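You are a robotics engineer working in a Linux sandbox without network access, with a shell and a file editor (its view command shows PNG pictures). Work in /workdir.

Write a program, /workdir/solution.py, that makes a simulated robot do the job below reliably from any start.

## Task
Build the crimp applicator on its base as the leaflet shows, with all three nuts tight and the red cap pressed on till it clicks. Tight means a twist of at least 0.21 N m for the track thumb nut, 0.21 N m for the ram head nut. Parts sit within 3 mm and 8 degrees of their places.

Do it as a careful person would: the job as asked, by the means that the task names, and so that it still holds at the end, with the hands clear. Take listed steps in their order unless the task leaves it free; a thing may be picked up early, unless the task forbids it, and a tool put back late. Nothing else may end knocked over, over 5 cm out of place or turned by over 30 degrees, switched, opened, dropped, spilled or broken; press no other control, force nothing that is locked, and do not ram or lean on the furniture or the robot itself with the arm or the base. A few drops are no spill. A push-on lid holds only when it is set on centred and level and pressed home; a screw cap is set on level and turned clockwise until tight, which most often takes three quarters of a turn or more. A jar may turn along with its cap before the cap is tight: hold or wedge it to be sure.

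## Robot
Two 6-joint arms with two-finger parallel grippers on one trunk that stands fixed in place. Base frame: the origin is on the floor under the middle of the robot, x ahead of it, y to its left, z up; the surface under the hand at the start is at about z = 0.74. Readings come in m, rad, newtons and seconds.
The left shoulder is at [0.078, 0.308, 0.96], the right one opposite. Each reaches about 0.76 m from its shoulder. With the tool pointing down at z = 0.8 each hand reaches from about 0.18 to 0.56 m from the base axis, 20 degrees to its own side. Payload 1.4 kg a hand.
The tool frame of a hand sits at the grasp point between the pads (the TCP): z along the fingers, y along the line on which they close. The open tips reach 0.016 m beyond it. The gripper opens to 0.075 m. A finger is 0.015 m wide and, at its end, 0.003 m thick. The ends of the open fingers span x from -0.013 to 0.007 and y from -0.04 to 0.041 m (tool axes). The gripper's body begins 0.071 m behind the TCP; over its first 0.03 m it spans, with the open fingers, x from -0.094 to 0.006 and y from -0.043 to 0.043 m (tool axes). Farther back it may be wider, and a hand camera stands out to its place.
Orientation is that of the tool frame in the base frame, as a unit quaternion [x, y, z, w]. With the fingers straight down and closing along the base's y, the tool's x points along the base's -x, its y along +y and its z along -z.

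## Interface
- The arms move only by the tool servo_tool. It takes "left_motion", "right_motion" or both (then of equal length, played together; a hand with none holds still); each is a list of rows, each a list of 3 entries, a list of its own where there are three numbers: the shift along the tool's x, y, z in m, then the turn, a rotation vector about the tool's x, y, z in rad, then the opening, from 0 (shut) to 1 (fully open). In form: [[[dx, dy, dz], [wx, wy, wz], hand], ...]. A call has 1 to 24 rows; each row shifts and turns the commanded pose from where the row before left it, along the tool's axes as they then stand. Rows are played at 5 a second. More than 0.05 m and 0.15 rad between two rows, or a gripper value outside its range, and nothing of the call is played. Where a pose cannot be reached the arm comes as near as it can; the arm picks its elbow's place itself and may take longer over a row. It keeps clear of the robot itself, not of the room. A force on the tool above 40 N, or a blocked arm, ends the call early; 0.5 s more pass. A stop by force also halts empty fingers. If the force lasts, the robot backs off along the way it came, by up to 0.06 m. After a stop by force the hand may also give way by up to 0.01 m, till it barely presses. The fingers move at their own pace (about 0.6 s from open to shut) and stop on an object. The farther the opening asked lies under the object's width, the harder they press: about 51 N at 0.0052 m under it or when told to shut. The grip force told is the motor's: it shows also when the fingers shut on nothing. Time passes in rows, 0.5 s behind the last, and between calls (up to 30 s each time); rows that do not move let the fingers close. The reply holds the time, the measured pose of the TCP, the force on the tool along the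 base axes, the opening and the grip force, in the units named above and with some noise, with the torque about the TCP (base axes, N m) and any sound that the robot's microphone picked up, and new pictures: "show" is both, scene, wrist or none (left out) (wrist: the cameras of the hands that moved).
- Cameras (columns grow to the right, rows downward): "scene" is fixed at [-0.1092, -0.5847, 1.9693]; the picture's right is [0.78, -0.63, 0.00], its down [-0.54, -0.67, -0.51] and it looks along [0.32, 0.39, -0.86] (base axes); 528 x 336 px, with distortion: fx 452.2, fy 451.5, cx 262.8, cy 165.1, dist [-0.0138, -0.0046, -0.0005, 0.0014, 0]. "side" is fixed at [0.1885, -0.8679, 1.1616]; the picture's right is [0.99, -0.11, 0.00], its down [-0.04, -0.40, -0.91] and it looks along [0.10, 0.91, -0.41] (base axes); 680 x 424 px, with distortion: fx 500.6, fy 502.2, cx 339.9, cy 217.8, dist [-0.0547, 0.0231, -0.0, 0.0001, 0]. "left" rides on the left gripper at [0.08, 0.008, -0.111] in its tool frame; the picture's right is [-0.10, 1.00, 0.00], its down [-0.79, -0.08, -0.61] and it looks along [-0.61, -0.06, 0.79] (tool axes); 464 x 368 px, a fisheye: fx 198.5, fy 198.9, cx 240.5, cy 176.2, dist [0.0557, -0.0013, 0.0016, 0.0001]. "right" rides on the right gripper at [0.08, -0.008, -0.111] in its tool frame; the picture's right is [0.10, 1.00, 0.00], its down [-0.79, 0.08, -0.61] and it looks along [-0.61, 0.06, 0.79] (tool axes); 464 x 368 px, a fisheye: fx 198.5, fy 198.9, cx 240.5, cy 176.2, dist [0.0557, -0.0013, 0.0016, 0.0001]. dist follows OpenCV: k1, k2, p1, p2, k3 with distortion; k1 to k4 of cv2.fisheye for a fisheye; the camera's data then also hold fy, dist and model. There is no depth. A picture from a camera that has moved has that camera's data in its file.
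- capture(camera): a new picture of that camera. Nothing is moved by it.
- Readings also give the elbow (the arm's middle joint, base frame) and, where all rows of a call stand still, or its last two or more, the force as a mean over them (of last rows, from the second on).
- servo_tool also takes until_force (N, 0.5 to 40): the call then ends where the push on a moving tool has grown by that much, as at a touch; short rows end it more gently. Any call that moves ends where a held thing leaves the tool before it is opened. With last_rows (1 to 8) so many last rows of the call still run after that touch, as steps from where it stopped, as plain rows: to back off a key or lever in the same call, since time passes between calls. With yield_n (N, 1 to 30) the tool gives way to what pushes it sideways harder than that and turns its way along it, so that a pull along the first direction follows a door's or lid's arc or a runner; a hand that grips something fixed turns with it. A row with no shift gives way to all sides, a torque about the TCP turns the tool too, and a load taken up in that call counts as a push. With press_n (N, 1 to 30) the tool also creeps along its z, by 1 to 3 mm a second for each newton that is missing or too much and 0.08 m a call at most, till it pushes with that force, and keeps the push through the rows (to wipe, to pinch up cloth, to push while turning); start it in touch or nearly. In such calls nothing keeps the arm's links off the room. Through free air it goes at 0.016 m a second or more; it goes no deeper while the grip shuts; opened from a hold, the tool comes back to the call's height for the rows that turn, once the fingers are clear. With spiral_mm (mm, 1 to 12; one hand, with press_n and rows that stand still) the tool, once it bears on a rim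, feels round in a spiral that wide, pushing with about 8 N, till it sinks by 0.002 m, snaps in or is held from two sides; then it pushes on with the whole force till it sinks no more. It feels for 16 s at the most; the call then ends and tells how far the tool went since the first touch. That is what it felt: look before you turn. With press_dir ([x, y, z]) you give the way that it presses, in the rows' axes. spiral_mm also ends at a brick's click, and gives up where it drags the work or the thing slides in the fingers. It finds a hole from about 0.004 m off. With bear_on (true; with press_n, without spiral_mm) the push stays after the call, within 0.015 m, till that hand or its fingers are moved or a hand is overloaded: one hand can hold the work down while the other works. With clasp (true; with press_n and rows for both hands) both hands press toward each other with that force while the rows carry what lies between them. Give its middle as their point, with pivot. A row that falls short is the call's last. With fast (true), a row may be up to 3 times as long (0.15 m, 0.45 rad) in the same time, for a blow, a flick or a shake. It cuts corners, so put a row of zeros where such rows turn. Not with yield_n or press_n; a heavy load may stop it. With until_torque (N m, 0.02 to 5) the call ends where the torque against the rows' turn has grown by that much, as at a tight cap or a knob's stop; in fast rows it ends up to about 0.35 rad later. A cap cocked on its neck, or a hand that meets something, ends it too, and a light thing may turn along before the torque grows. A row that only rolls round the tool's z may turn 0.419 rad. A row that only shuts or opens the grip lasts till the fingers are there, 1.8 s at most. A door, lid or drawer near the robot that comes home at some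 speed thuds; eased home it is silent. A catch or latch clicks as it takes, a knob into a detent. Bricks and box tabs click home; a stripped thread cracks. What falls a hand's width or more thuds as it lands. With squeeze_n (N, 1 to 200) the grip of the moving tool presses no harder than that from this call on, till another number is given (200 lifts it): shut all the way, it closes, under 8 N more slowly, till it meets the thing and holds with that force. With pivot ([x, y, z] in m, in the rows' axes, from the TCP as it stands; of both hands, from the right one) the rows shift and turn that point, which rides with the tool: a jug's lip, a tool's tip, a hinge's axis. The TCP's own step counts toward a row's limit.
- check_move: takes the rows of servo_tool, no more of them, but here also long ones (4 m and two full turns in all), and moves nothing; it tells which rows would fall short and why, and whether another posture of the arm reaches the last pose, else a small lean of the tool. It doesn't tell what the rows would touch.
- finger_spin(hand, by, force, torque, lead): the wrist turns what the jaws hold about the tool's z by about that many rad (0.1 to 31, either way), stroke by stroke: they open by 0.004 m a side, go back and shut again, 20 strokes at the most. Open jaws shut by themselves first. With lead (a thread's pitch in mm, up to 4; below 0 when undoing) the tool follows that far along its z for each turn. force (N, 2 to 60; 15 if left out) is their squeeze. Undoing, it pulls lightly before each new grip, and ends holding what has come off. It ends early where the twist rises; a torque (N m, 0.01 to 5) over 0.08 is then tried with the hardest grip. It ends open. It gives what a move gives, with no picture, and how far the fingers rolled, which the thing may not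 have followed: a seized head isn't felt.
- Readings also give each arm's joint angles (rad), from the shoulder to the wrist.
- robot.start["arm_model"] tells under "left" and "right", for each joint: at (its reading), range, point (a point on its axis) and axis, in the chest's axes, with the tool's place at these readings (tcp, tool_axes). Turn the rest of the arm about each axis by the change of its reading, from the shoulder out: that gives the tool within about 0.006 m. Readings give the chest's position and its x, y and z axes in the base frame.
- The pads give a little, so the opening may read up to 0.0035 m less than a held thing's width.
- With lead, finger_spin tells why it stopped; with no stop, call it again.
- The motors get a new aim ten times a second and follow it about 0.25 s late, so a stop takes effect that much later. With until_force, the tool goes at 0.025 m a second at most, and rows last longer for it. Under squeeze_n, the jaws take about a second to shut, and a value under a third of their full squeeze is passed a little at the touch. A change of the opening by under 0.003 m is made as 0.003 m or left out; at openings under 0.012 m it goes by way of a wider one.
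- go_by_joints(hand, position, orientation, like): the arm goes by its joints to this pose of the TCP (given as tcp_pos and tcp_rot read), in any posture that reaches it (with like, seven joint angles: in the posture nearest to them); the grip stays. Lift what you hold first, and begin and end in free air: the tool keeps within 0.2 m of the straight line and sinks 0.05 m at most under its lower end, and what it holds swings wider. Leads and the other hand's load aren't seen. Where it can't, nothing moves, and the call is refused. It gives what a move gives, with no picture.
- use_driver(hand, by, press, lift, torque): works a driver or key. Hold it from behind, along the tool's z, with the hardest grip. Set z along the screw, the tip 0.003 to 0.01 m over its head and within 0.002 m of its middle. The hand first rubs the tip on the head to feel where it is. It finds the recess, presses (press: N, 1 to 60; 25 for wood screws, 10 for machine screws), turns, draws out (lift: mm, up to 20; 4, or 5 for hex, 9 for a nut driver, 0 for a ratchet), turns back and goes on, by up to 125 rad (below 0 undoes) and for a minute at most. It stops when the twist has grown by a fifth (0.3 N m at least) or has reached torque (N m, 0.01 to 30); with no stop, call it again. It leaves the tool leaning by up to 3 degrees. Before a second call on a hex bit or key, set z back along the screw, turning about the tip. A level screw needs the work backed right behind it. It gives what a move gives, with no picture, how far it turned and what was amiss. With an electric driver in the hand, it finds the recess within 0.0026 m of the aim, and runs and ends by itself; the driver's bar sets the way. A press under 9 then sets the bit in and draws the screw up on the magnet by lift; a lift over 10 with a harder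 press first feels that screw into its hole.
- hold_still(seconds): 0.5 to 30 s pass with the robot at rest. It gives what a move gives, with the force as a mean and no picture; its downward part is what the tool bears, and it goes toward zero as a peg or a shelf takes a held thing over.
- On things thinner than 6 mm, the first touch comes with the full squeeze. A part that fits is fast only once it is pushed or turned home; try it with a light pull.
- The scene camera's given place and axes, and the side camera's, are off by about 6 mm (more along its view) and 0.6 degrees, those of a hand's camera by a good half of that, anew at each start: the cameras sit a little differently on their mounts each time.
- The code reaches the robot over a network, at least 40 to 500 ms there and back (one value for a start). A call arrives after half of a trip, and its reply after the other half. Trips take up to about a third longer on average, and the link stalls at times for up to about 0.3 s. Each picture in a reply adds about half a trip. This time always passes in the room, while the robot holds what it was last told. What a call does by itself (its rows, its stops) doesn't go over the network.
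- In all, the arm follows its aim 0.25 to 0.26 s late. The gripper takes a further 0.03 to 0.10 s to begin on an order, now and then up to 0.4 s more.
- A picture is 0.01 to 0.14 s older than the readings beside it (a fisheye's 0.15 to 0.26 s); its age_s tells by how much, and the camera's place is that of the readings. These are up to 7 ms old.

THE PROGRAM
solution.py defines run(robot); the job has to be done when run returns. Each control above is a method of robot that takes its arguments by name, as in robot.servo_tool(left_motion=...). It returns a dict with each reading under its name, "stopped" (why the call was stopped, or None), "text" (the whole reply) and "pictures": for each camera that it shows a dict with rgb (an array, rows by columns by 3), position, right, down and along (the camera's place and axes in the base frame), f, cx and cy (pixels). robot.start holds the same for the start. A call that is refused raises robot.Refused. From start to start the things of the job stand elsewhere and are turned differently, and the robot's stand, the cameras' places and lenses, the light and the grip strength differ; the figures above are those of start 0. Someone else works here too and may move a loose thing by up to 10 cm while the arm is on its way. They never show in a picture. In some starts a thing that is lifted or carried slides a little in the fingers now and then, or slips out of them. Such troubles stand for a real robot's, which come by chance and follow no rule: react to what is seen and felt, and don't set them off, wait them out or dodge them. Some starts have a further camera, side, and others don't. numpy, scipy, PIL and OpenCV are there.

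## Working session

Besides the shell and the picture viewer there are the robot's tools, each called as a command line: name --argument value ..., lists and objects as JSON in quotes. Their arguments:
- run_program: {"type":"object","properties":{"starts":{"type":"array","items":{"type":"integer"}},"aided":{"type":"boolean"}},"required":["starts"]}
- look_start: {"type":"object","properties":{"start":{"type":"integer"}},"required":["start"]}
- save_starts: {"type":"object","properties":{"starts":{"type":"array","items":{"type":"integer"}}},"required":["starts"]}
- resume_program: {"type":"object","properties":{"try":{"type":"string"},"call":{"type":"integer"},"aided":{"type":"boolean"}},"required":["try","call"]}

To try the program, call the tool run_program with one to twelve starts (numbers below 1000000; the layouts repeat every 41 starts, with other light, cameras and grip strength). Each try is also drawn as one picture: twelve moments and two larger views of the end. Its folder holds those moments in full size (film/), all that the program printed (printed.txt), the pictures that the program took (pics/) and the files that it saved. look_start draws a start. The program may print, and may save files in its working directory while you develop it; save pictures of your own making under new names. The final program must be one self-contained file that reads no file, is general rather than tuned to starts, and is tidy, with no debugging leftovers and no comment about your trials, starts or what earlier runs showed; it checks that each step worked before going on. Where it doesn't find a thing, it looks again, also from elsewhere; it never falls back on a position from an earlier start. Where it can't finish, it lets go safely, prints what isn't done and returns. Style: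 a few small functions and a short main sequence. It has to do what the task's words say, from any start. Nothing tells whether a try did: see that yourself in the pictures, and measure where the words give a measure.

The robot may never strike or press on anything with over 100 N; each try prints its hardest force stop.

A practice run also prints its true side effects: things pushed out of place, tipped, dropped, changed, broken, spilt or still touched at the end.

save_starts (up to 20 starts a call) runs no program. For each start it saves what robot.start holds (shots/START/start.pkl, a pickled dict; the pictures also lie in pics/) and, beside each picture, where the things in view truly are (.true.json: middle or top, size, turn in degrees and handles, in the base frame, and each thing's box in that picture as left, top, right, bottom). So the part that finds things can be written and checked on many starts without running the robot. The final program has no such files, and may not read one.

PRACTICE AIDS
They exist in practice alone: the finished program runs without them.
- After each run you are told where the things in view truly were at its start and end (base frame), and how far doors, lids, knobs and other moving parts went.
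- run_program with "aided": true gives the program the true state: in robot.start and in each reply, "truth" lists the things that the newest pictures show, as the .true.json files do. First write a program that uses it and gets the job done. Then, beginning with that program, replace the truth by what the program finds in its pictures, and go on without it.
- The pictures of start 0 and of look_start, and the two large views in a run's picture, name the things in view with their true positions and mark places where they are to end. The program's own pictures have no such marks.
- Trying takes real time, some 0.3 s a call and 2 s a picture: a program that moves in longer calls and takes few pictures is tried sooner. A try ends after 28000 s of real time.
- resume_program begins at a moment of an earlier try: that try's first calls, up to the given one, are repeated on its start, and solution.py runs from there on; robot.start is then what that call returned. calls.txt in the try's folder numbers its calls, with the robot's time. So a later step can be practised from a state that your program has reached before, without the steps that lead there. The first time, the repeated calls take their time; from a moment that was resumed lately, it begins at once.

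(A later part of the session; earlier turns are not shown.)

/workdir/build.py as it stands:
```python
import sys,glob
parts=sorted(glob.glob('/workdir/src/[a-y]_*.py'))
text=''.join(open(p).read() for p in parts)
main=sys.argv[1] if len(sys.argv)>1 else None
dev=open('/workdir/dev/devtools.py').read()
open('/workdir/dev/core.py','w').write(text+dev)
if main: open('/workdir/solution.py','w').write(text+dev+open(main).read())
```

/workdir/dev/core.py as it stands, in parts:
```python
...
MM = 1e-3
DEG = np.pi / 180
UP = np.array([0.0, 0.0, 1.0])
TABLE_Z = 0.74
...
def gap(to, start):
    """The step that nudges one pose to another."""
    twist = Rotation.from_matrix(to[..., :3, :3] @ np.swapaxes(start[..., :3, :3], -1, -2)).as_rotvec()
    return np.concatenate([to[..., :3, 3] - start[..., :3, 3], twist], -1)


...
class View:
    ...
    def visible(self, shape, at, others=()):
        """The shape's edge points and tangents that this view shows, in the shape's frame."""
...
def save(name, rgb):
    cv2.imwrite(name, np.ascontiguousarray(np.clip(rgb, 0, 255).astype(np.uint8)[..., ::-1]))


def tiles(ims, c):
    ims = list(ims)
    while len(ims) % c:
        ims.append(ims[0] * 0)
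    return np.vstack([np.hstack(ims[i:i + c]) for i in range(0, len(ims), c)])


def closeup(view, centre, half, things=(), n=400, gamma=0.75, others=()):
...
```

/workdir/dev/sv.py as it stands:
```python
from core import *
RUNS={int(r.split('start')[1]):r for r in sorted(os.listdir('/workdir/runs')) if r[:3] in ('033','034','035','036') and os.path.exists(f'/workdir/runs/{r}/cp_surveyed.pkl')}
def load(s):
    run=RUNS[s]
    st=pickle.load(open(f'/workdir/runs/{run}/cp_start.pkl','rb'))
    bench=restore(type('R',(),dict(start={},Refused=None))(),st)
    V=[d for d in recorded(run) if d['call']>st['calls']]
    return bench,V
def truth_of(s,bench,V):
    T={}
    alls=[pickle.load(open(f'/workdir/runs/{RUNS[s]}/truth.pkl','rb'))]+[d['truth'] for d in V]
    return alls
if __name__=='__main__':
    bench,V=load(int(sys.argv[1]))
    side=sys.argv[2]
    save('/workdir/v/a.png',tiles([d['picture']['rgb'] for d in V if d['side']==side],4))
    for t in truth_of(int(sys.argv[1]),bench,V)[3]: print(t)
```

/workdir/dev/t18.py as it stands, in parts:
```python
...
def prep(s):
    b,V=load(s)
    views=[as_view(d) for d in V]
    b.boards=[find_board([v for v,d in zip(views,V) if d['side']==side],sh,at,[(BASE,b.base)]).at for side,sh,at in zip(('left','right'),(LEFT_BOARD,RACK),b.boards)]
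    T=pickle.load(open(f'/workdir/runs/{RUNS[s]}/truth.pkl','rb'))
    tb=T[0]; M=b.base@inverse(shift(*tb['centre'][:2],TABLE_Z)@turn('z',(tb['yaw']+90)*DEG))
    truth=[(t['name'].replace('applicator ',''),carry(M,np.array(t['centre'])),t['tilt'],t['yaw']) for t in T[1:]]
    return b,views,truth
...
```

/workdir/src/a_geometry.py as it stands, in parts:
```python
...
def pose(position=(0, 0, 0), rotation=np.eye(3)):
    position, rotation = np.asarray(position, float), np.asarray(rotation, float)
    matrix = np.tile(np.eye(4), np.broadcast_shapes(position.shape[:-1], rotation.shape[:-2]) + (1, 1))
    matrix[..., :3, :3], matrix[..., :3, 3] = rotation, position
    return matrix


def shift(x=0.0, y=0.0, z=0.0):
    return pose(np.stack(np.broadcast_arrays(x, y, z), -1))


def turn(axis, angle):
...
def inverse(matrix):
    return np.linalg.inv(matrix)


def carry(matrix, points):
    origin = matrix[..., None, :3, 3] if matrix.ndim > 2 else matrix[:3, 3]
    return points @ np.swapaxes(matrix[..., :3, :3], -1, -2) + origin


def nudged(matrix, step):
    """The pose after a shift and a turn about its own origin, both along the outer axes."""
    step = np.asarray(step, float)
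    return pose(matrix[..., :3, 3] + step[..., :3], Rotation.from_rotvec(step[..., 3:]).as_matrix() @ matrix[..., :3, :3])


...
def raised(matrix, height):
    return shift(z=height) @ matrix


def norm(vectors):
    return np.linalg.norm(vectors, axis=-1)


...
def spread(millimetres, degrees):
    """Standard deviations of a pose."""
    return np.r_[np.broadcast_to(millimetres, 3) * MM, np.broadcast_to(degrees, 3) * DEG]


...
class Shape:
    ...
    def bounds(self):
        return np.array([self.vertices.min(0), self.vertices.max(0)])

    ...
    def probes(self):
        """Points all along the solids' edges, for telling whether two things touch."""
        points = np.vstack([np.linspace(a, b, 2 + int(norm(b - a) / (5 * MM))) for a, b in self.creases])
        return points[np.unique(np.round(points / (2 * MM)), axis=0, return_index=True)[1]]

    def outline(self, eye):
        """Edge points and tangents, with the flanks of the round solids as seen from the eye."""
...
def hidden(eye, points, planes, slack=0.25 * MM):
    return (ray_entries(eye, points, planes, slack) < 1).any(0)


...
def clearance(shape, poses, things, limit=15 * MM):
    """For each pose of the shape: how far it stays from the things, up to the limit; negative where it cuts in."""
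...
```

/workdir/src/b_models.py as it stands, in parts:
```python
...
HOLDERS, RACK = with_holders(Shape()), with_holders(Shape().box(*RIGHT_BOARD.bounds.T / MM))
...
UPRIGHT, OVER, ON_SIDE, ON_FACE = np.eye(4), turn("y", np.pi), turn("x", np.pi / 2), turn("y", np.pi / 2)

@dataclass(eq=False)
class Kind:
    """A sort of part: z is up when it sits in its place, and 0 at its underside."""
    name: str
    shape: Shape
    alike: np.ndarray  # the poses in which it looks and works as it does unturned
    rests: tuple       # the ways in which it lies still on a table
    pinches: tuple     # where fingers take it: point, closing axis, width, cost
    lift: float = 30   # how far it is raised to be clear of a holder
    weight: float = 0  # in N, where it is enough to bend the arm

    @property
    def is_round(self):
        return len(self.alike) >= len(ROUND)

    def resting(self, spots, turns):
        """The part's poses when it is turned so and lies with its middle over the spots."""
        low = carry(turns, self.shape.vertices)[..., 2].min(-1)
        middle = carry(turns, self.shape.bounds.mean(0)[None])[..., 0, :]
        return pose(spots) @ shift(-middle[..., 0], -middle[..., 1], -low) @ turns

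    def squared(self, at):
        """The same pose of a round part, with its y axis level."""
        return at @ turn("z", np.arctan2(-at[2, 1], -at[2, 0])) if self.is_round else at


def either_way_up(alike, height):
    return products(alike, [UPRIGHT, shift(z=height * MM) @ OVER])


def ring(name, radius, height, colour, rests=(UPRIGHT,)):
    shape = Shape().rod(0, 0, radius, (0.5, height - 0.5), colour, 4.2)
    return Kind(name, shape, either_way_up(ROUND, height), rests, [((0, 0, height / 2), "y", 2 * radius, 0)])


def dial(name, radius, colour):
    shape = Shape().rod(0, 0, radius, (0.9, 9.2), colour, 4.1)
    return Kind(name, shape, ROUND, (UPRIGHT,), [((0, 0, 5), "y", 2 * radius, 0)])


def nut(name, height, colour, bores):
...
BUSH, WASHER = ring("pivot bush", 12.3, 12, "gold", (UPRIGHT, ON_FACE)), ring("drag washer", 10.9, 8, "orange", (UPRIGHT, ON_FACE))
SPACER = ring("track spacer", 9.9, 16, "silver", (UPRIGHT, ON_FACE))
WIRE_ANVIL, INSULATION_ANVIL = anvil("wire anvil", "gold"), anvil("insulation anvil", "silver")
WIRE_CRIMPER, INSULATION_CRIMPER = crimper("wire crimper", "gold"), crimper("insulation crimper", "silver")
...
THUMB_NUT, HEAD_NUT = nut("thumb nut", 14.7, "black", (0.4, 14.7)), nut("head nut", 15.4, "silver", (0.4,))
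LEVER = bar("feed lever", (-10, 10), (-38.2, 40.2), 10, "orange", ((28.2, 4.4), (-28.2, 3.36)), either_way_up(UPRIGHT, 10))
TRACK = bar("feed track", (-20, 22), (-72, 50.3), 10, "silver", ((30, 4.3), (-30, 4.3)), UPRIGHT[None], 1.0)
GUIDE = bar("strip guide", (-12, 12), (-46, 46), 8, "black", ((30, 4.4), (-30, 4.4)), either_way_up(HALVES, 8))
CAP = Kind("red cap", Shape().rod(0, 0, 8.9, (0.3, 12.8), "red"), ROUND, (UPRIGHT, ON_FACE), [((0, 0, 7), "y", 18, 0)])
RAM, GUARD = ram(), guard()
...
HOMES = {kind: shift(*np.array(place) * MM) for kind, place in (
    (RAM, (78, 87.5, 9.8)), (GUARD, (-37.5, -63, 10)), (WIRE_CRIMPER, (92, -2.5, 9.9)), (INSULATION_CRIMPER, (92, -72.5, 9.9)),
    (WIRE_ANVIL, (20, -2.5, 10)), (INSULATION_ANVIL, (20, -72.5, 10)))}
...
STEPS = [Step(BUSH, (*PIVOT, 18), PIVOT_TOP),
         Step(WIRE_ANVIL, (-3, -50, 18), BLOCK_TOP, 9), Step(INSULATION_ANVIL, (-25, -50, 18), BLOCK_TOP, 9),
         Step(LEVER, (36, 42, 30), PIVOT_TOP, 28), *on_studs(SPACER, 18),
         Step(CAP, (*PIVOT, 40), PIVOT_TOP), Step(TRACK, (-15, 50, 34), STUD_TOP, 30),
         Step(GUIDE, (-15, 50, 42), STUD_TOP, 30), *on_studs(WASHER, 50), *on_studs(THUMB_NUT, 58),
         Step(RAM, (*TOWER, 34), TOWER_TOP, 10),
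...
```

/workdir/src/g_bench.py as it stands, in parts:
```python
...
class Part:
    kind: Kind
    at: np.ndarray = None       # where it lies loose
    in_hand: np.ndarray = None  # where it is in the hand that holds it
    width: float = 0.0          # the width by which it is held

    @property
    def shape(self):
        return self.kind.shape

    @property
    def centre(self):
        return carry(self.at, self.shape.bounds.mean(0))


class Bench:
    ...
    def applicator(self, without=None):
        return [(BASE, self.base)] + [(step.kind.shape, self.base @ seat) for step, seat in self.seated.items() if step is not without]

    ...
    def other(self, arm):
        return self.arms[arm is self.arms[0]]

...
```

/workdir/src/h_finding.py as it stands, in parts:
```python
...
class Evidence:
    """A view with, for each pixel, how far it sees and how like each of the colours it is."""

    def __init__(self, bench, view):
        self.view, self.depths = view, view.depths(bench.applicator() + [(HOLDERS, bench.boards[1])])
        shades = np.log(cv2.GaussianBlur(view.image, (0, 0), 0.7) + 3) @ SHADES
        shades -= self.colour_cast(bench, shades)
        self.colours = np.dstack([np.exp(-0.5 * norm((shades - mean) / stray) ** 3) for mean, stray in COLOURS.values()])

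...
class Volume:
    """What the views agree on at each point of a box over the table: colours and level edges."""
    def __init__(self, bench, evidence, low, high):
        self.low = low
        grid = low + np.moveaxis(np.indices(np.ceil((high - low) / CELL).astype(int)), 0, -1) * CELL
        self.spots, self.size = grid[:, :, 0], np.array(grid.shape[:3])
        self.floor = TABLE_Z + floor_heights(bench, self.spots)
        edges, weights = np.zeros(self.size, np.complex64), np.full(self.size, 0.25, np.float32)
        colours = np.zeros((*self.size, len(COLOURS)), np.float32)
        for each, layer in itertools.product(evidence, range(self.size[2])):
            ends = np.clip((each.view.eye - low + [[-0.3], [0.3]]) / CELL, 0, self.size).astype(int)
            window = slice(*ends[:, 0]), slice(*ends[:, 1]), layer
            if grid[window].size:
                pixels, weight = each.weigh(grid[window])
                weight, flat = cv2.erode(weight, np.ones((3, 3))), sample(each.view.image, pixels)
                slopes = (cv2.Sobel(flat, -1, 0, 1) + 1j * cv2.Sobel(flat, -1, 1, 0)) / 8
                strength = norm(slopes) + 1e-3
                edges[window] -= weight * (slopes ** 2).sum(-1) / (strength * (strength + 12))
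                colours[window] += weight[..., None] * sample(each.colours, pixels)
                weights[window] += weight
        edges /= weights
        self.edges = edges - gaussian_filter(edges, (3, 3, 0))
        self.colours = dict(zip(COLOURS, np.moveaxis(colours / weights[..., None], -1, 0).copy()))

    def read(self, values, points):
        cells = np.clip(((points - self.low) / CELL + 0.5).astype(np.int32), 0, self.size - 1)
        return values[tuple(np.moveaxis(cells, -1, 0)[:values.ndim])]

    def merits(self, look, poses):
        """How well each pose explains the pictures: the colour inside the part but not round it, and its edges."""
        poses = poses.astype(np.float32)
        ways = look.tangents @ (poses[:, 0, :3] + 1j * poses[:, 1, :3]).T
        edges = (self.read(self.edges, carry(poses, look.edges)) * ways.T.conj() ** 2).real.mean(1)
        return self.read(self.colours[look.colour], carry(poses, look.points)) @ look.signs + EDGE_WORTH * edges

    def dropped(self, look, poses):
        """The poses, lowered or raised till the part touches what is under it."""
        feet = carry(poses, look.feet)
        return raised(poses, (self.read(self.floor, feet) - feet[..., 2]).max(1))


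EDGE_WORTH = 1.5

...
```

```bash
cd /workdir && python - <<'E'
p='src/h_finding.py'
s=open(p).read()
s=s[:s.index('EDGE_WORTH = 1.5')]
s=s.replace('''    def __init__(self, bench, view):
        self.view, self.depths = view, view.depths(bench.applicator() + [(HOLDERS, bench.boards[1])])
''','''    def __init__(self, bench, view, screens):
        self.view, self.depths = view, view.depths(screens)
''').replace('np.full(self.size, 0.25, np.float32)','np.full(self.size, 0.5, np.float32)').replace('EDGE_WORTH * edges','1.5 * edges')
s+='''@dataclass
class Look:
    """How a part shows from above, as points in its own frame."""
    colour: str
    points: np.ndarray  # just inside and just outside it
    signs: np.ndarray
    edges: np.ndarray
    tangents: np.ndarray
    feet: np.ndarray


@lru_cache(None)
def look_of(kind, rest):
    """The look of a part that lies in one of its ways, or, with None, of what stands out of its holder."""
    shape, rng = kind.shape, np.random.default_rng(0)
    up = (UPRIGHT if rest is None else kind.rests[rest])[2, :3]
    bottom, sky = (shape.vertices @ up).min(), shape.bounds.mean(0) + up
    low, high = (0.45 * shape.bounds[1, 2], 1) if rest is None else (bottom + 2 * MM, bottom + 45 * MM)
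    points = rng.uniform(shape.bounds[0] - 5 * MM, shape.bounds[1] + 5 * MM, (20000, 3))
    points = points[(points @ up > low) & (points @ up < high)]
    depths = np.min([(points @ planes[:, :3].T + planes[:, 3]).max(1) for planes, colour in zip(shape.planes, shape.colours) if colour], 0)
    inside = points[(depths < -0.7 * MM) & (depths > -3 * MM)][:70]
    outside = points[(depths > 2 * MM) & (depths < 4.5 * MM) & ~hidden(sky, points, shape.planes)][:80]
    edges, tangents = shape.outline(sky)
    shown = ~hidden(sky, edges, shape.planes) & (np.abs(tangents @ up) < 0.7) & (edges @ up > low) & (edges @ up < high)
    shown = rng.permutation(np.flatnonzero(shown))[:70]
    feet = shape.probes[np.argsort(shape.probes @ up)[:len(shape.probes) // 2]]
    signs = np.r_[np.full(len(inside), 1 / len(inside)), np.full(len(outside), -1 / len(outside))]
    arrays = np.vstack([inside, outside]), signs, edges[shown], tangents[shown], feet[::1 + len(feet) // 60]
    return Look(shape.colours[0], *[array.astype(np.float32) for array in arrays])


def rough_poses(volume, kind, rest, allowed, count):
    """The best level poses of a part that lies so, well apart from each other."""
    look, lying, stride = look_of(kind, rest), kind.resting(np.zeros(3), kind.rests[rest]), 1 + int(kind.size / 0.035)
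    inside = carry(lying, look.points[look.signs > 0])
    heart = inside[norm(inside - inside.mean(0)).argmin()] * [1, 1, 0]
    spots = volume.spots[::stride, ::stride][(allowed & (volume.colours[look.colour][:, :, :12].max(2) > 0.35))[::stride, ::stride]]
    merits, poses = [], []
    for yaw in [0] if kind.is_round and abs(lying[2, 2]) > 0.9 else np.arange(0, 360, 22.5 / stride ** 0.8) * DEG:
        level = pose(spots) @ turn("z", yaw) @ pose(-heart) @ lying
        poses.append(raised(level, volume.read(volume.floor, kind.centre(level)) - TABLE_Z))
        merits.append(volume.merits(look, poses[-1]))
    poses, chosen = np.vstack(poses)[np.argsort(-np.concatenate(merits))], []
    marks = kind.centre(poses) if kind.size < 0.07 else carry(poses, kind.shape.bounds).reshape(-1, 6) / 2
    while len(poses) and len(chosen) < count:
        chosen.append(poses[0])
        apart = norm(marks - marks[0]) > 12 * MM
        poses, marks = poses[apart], marks[apart]
    return chosen


def polished(volume, kind, rest, at):
    """The merit of the best pose round about, in which the part may also lean, and that pose."""
    look, rng, middle = look_of(kind, rest), np.random.default_rng(0), pose(kind.shape.bounds.mean(0))
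    doubt = spread((2.5, 2.5, 0), np.array([1, 1, 0.7]) * min(18, 1.0 / kind.size))
    steps = rng.normal(size=(500, 6)) * doubt
    for number in range(5):
        steps[30::3, 3:5] = 0
        leaning = nudged(nudged(at @ middle, steps * [1, 1, 1, 0, 0, 1]), steps * [0, 0, 0, 1, 1, 0])
        poses = volume.dropped(look, leaning @ inverse(middle))
        merits = volume.merits(look, poses)
        best = np.argsort(15 * kind.centre(poses)[:, 2] - merits)[:25]
        steps = np.tile(steps[best], (12, 1))
        steps[25:] += rng.normal(size=(275, 6)) * doubt * 0.5 ** (1 + number / 2)
    return merits[best[0]], poses[best[0]]


def candidates(bench, evidence, volume, kind, allowed, count):
    """Merits and poses in which the views may show a part of this kind."""
    found = [polished(volume, kind, rest, at) for rest in range(len(kind.rests))
             for at in rough_poses(volume, kind, rest, allowed, count)]
    home = bench.boards[1] @ HOMES[kind] if kind in HOMES else None
    if home is not None and volume.read(allowed, kind.centre(home)):
        corners = carry(home, kind.shape.vertices)
        tall = Volume(bench, evidence, corners.min(0) - 15 * MM, corners.max(0) + 15 * MM)
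        about = nudged(home, np.random.default_rng(0).normal(size=(200, 6)) * spread((1.5, 1.5, 0.5), 0.5))
        found.append((tall.merits(look_of(kind, None), about).max() + 0.15, home))
    return found


def hypotheses(bench, views, parts, radius, count):
    """Merits, kinds and poses for the parts, within the radius of where they were last thought to be."""
    screens = bench.applicator() + [(HOLDERS, bench.boards[1])] + [(part.shape, part.at) for part in bench.loose if part not in parts]
    evidence = [Evidence(bench, view, screens) for view in views]
    centres, margin = np.array([part.centre for part in parts]), radius + max(part.kind.size for part in parts) / 2 + 8 * MM
    table = bench.first_base[:3, 3] + [(-0.29, -0.6, 0), (0.2, 0.58, 0.054)]
    volume = Volume(bench, evidence, np.maximum(centres.min(0) - margin, table[0]), np.minimum(centres.max(0) + margin + UP, table[1]))
    local, found = carry(inverse(bench.first_base), volume.spots), []
    for kind in dict.fromkeys(part.kind for part in parts):
        near = np.any([norm((volume.spots - part.centre)[..., :2]) < radius + kind.size / 8 for part in parts if part.kind is kind], 0)
        allowed = near & (local[..., 0] > -0.258) & (local[..., 0] < 0.165) & (local[..., 1] > -0.51)
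        found += [(merit, kind, at) for merit, at in candidates(bench, evidence, volume, kind, allowed, count)]
    return sorted(found, key=lambda each: -each[0])


def cuts_in(bench, kind, at, parts):
    """Whether a part in this pose would be inside the parts, the applicator or, but for its own, a holder."""
    things = bench.applicator() + [(part.shape, part.at) for part in parts]
    if kind not in HOMES or norm(gap(at, bench.boards[1] @ HOMES[kind])[:3]) > 5 * MM:
        things.append((HOLDERS, bench.boards[1]))
    return clearance(kind.shape, at[None], things, MM)[0] < -3.8 * MM


def locate(bench, views, parts, radius):
    """Gives each part the best place that the views show for it, and its merit; 0 where there is none."""
    settled = [part for part in bench.loose if part not in parts]
    found, sought = hypotheses(bench, views, parts, radius, 5), list(parts)
    for part in parts:
        part.merit = 0
    for merit, kind, at in found:
        alike = [part for part in sought if part.kind is kind]
        if alike and merit > 0.3 and not cuts_in(bench, kind, at, settled):
            part = min(alike, key=lambda part: norm(part.centre - kind.centre(at)))
            part.at, part.merit = at, merit
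            sought.remove(part)
            settled.append(part)
'''
open(p,'w').write(s)

p='src/b_models.py'
s=open(p).read()
s=s.replace('''    def resting(self, spots, turns):''','''    @property
    def size(self):
        return norm(np.ptp(self.shape.bounds, axis=0))

    def centre(self, poses):
        return poses[..., :3, :] @ np.r_[self.shape.bounds.mean(0), 1]

    def resting(self, spots, turns):''')
s=s.replace('''        middle = carry(turns, self.shape.bounds.mean(0)[None])[..., 0, :]
''','''        middle = self.centre(turns)
''')
open(p,'w').write(s)

p='src/g_bench.py'
s=open(p).read()
s=s.replace('''    width: float = 0.0          # the width by which it is held
''','''    merit: float = 0.0          # how well the pictures showed it there
''').replace('return carry(self.at, self.shape.bounds.mean(0))','return self.kind.centre(self.at)')
open(p,'w').write(s)
E
python build.py; cd dev; cat > t19.py <<'E'
from t18 import *
from multiprocessing import Pool
cv2.setNumThreads(1)
LEFT=(BUSH,LEVER,SPACER,CAP,TRACK,GUIDE,WASHER,THUMB_NUT)
def one(s):
    b,views,truth=prep(s)
    t=time.time()
    b.loose=[Part(st.kind,b.boards[st.kind not in LEFT]@HOMES.get(st.kind,shift(z=-0.1))) for st in STEPS]
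    for p in b.loose:
        if p.kind in (RAM,WIRE_ANVIL,INSULATION_ANVIL): p.at=b.boards[1]@shift(z=-0.1)
    tall=[p for p in b.loose if p.kind in (GUARD,WIRE_CRIMPER,INSULATION_CRIMPER)]
    locate(b,views,tall,0.02)
    locate(b,views,[p for p in b.loose if p not in tall],0.34)
    out=[]
    for p in b.loose:
        c=p.centre
        same=[q for q in truth if q[0]==p.kind.name]
        up=np.arccos(np.clip(p.at[2,2],-1,1))/DEG
        if same:
            n,q,tilt,_=min(same,key=lambda q:norm(q[1]-c)); d=norm(q-c)/MM
            if d>6 or p.merit<0.6 or abs(min(up,180-up)-min(tilt,180-tilt))>25: out.append('%s %.2f d%.0f t%.0f/%d'%(p.kind.name,p.merit,d,up,tilt))
        elif p.merit<0.7: out.append('%s %.2f %s t%.0f'%(p.kind.name,p.merit,(carry(inverse(b.base),c)[:2]/MM).round(),up))
    ims=[]
    for p in b.loose:
        if p.kind in (CAP,THUMB_NUT,HEAD_NUT,INSULATION_ANVIL,RAM):
            v=min(views,key=lambda v: norm(v.eye-p.centre)+(len(v.visible(p.shape,p.at,b.things(p))[0])<0.35*len(p.shape.points)))
            ims.append(closeup(v,p.centre,max(0.028,0.5*p.kind.size),[(p.shape,p.at)],120))
    return '%d %.0fs '%(s,time.time()-t)+' | '.join(out),ims
if __name__=='__main__':
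    S=list(map(int,sys.argv[1:])) or list(RUNS)
    with Pool(2) as P: R=P.map(one,S,1)
    for r in R: print(r[0])
    save('/workdir/v/a.png',tiles([im for r in R for im in r[1]],12))
E
OMP_NUM_THREADS=1 OPENBLAS_NUM_THREADS=1 python t19.py
```

```text
0 20s 
1 20s insulation anvil 0.58 d1 t10/0 | head nut 0.63 [-127. -351.] t16
2 21s track spacer 0.69 d4 t10/90 | ram 0.51 d2 t45/45 | insulation crimper 0.51 d2 t0/0
11 19s insulation crimper 0.57 d2 t0/0
13 19s insulation anvil 0.59 d5 t12/0 | feed track 0.54 d21 t0/0 | insulation crimper 0.51 d1 t0/0 | guard 0.64 [ -88. -346.] t0 | head nut 0.55 [-183. -335.] t18
17 18s insulation anvil 0.78 d233 t64/0 | ram 0.58 d34 t48/78
23 18s 
26 18s insulation anvil 0.59 d213 t80/0 | insulation crimper 0.55 d1 t0/0 | head nut 0.47 [ -60. -424.] t180
30 16s feed lever 0.41 d7 t0/32 | track spacer 0.85 d1 t14/90 | insulation crimper 0.49 d1 t0/0 | guard 0.61 [ -87. -346.] t0
33 19s track spacer 0.75 d3 t8/90 | thumb nut 0.63 [-77. 304.] t0
37 18s head nut 0.56 [-209. -411.] t7
4 18s insulation anvil 0.58 d2 t8/0 | thumb nut 0.68 [-199.  386.] t0 | insulation crimper 0.53 d1 t0/0 | head nut 0.64 [-121. -318.] t17
7 18s thumb nut 0.70 [ -2. 156.] t0
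8 19s insulation anvil 0.76 d122 t87/0
9 17s insulation anvil 0.66 d156 t95/0
```

View /workdir/v/a.png

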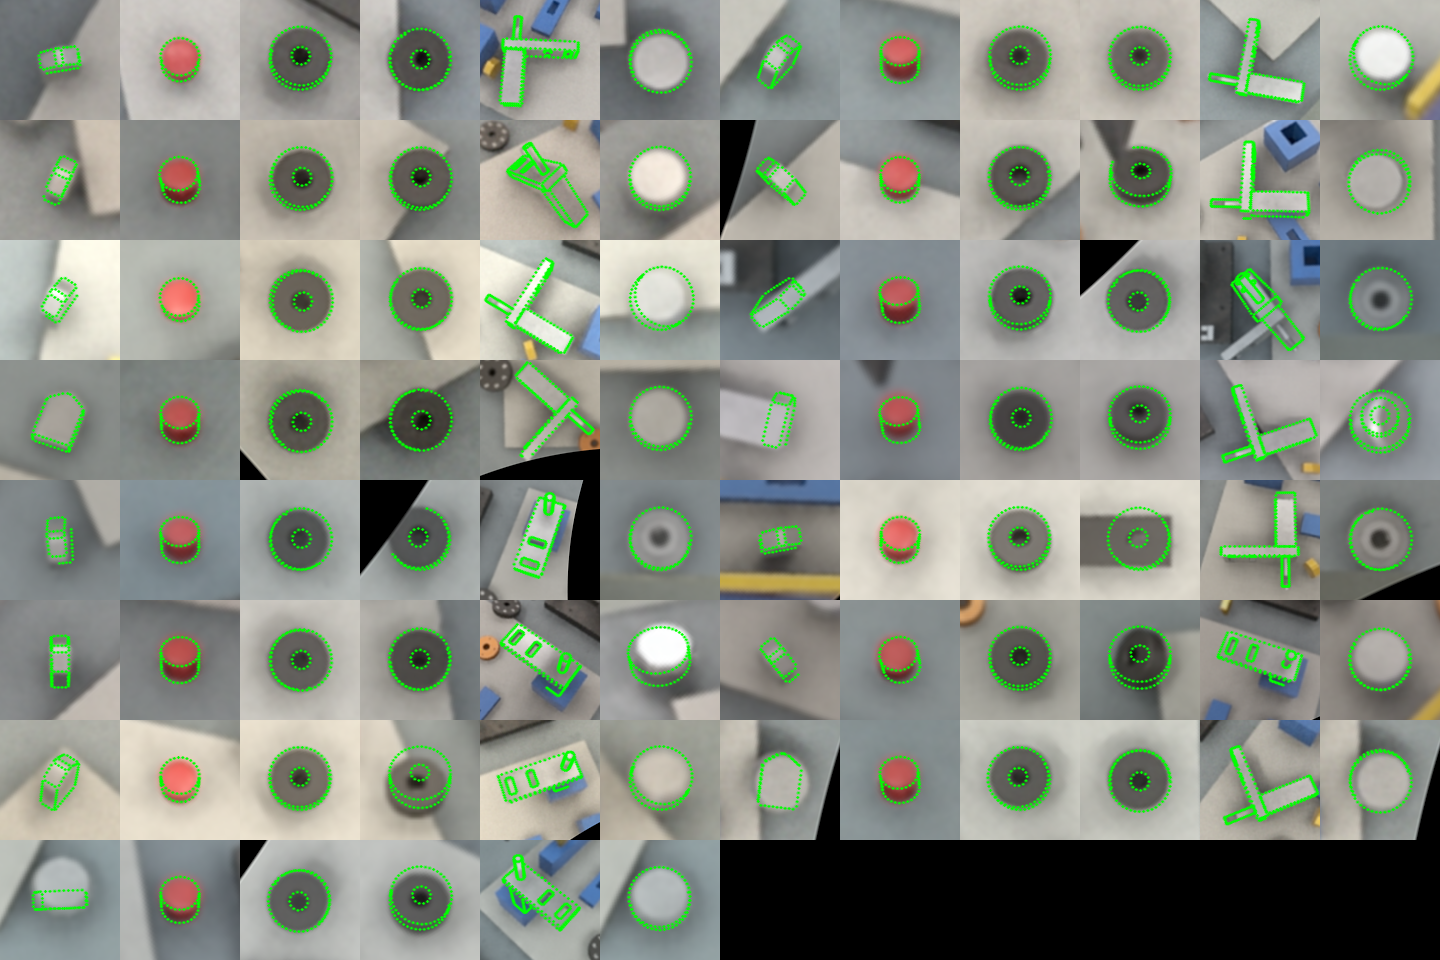

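```bash
cd /workdir; ls; ls src dev; wc -l src/*.py; cat build.py
```

```text
build.py
dev
pics
runs
shots
solution.py
src
start0
up.py
v
dev:
__pycache__
ba0.py
cam0.py
common3.py
common4.py
core.py
devtools.py
fing.py
kin0.py
lib0.py
parfit.py
pf1.py
pf2.py
pf3.py
pf4.py
pf5.py
pv.py
sh.py
sv.py
t1.py
t10.py
t11.py
t12.py
t13.py
t14.py
t15.py
t16.py
t17.py
t18.py
t19.py
t2.py
t3.py
t4.py
t5.py
t6.py
t7.py
t8.py
t9.py
trk.py
x1.py
x2.py
x3.py
x4.py
x5.py
x6.py
x7.py
x8.py
x9.py

src:
a_geometry.py
b_models.py
c_hand.py
d_vision.py
e_arm.py
f_calibrate.py
g_bench.py
h_finding.py
i_planning.py
j_looking.py
l_handling.py
m_mounting.py
n_screwing.py
  242 src/a_geometry.py
  186 src/b_models.py
   98 src/c_hand.py
  175 src/d_vision.py
  234 src/e_arm.py
  165 src/f_calibrate.py
   48 src/g_bench.py
  210 src/h_finding.py
  173 src/i_planning.py
   78 src/j_looking.py
   64 src/l_handling.py
  105 src/m_mounting.py
   67 src/n_screwing.py
 1845 total
import sys,glob
parts=sorted(glob.glob('/workdir/src/[a-y]_*.py'))
text=''.join(open(p).read() for p in parts)
main=sys.argv[1] if len(sys.argv)>1 else None
dev=open('/workdir/dev/devtools.py').read()
open('/workdir/dev/core.py','w').write(text+dev)
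if main: open('/workdir/solution.py','w').write(text+dev+open(main).read())
```

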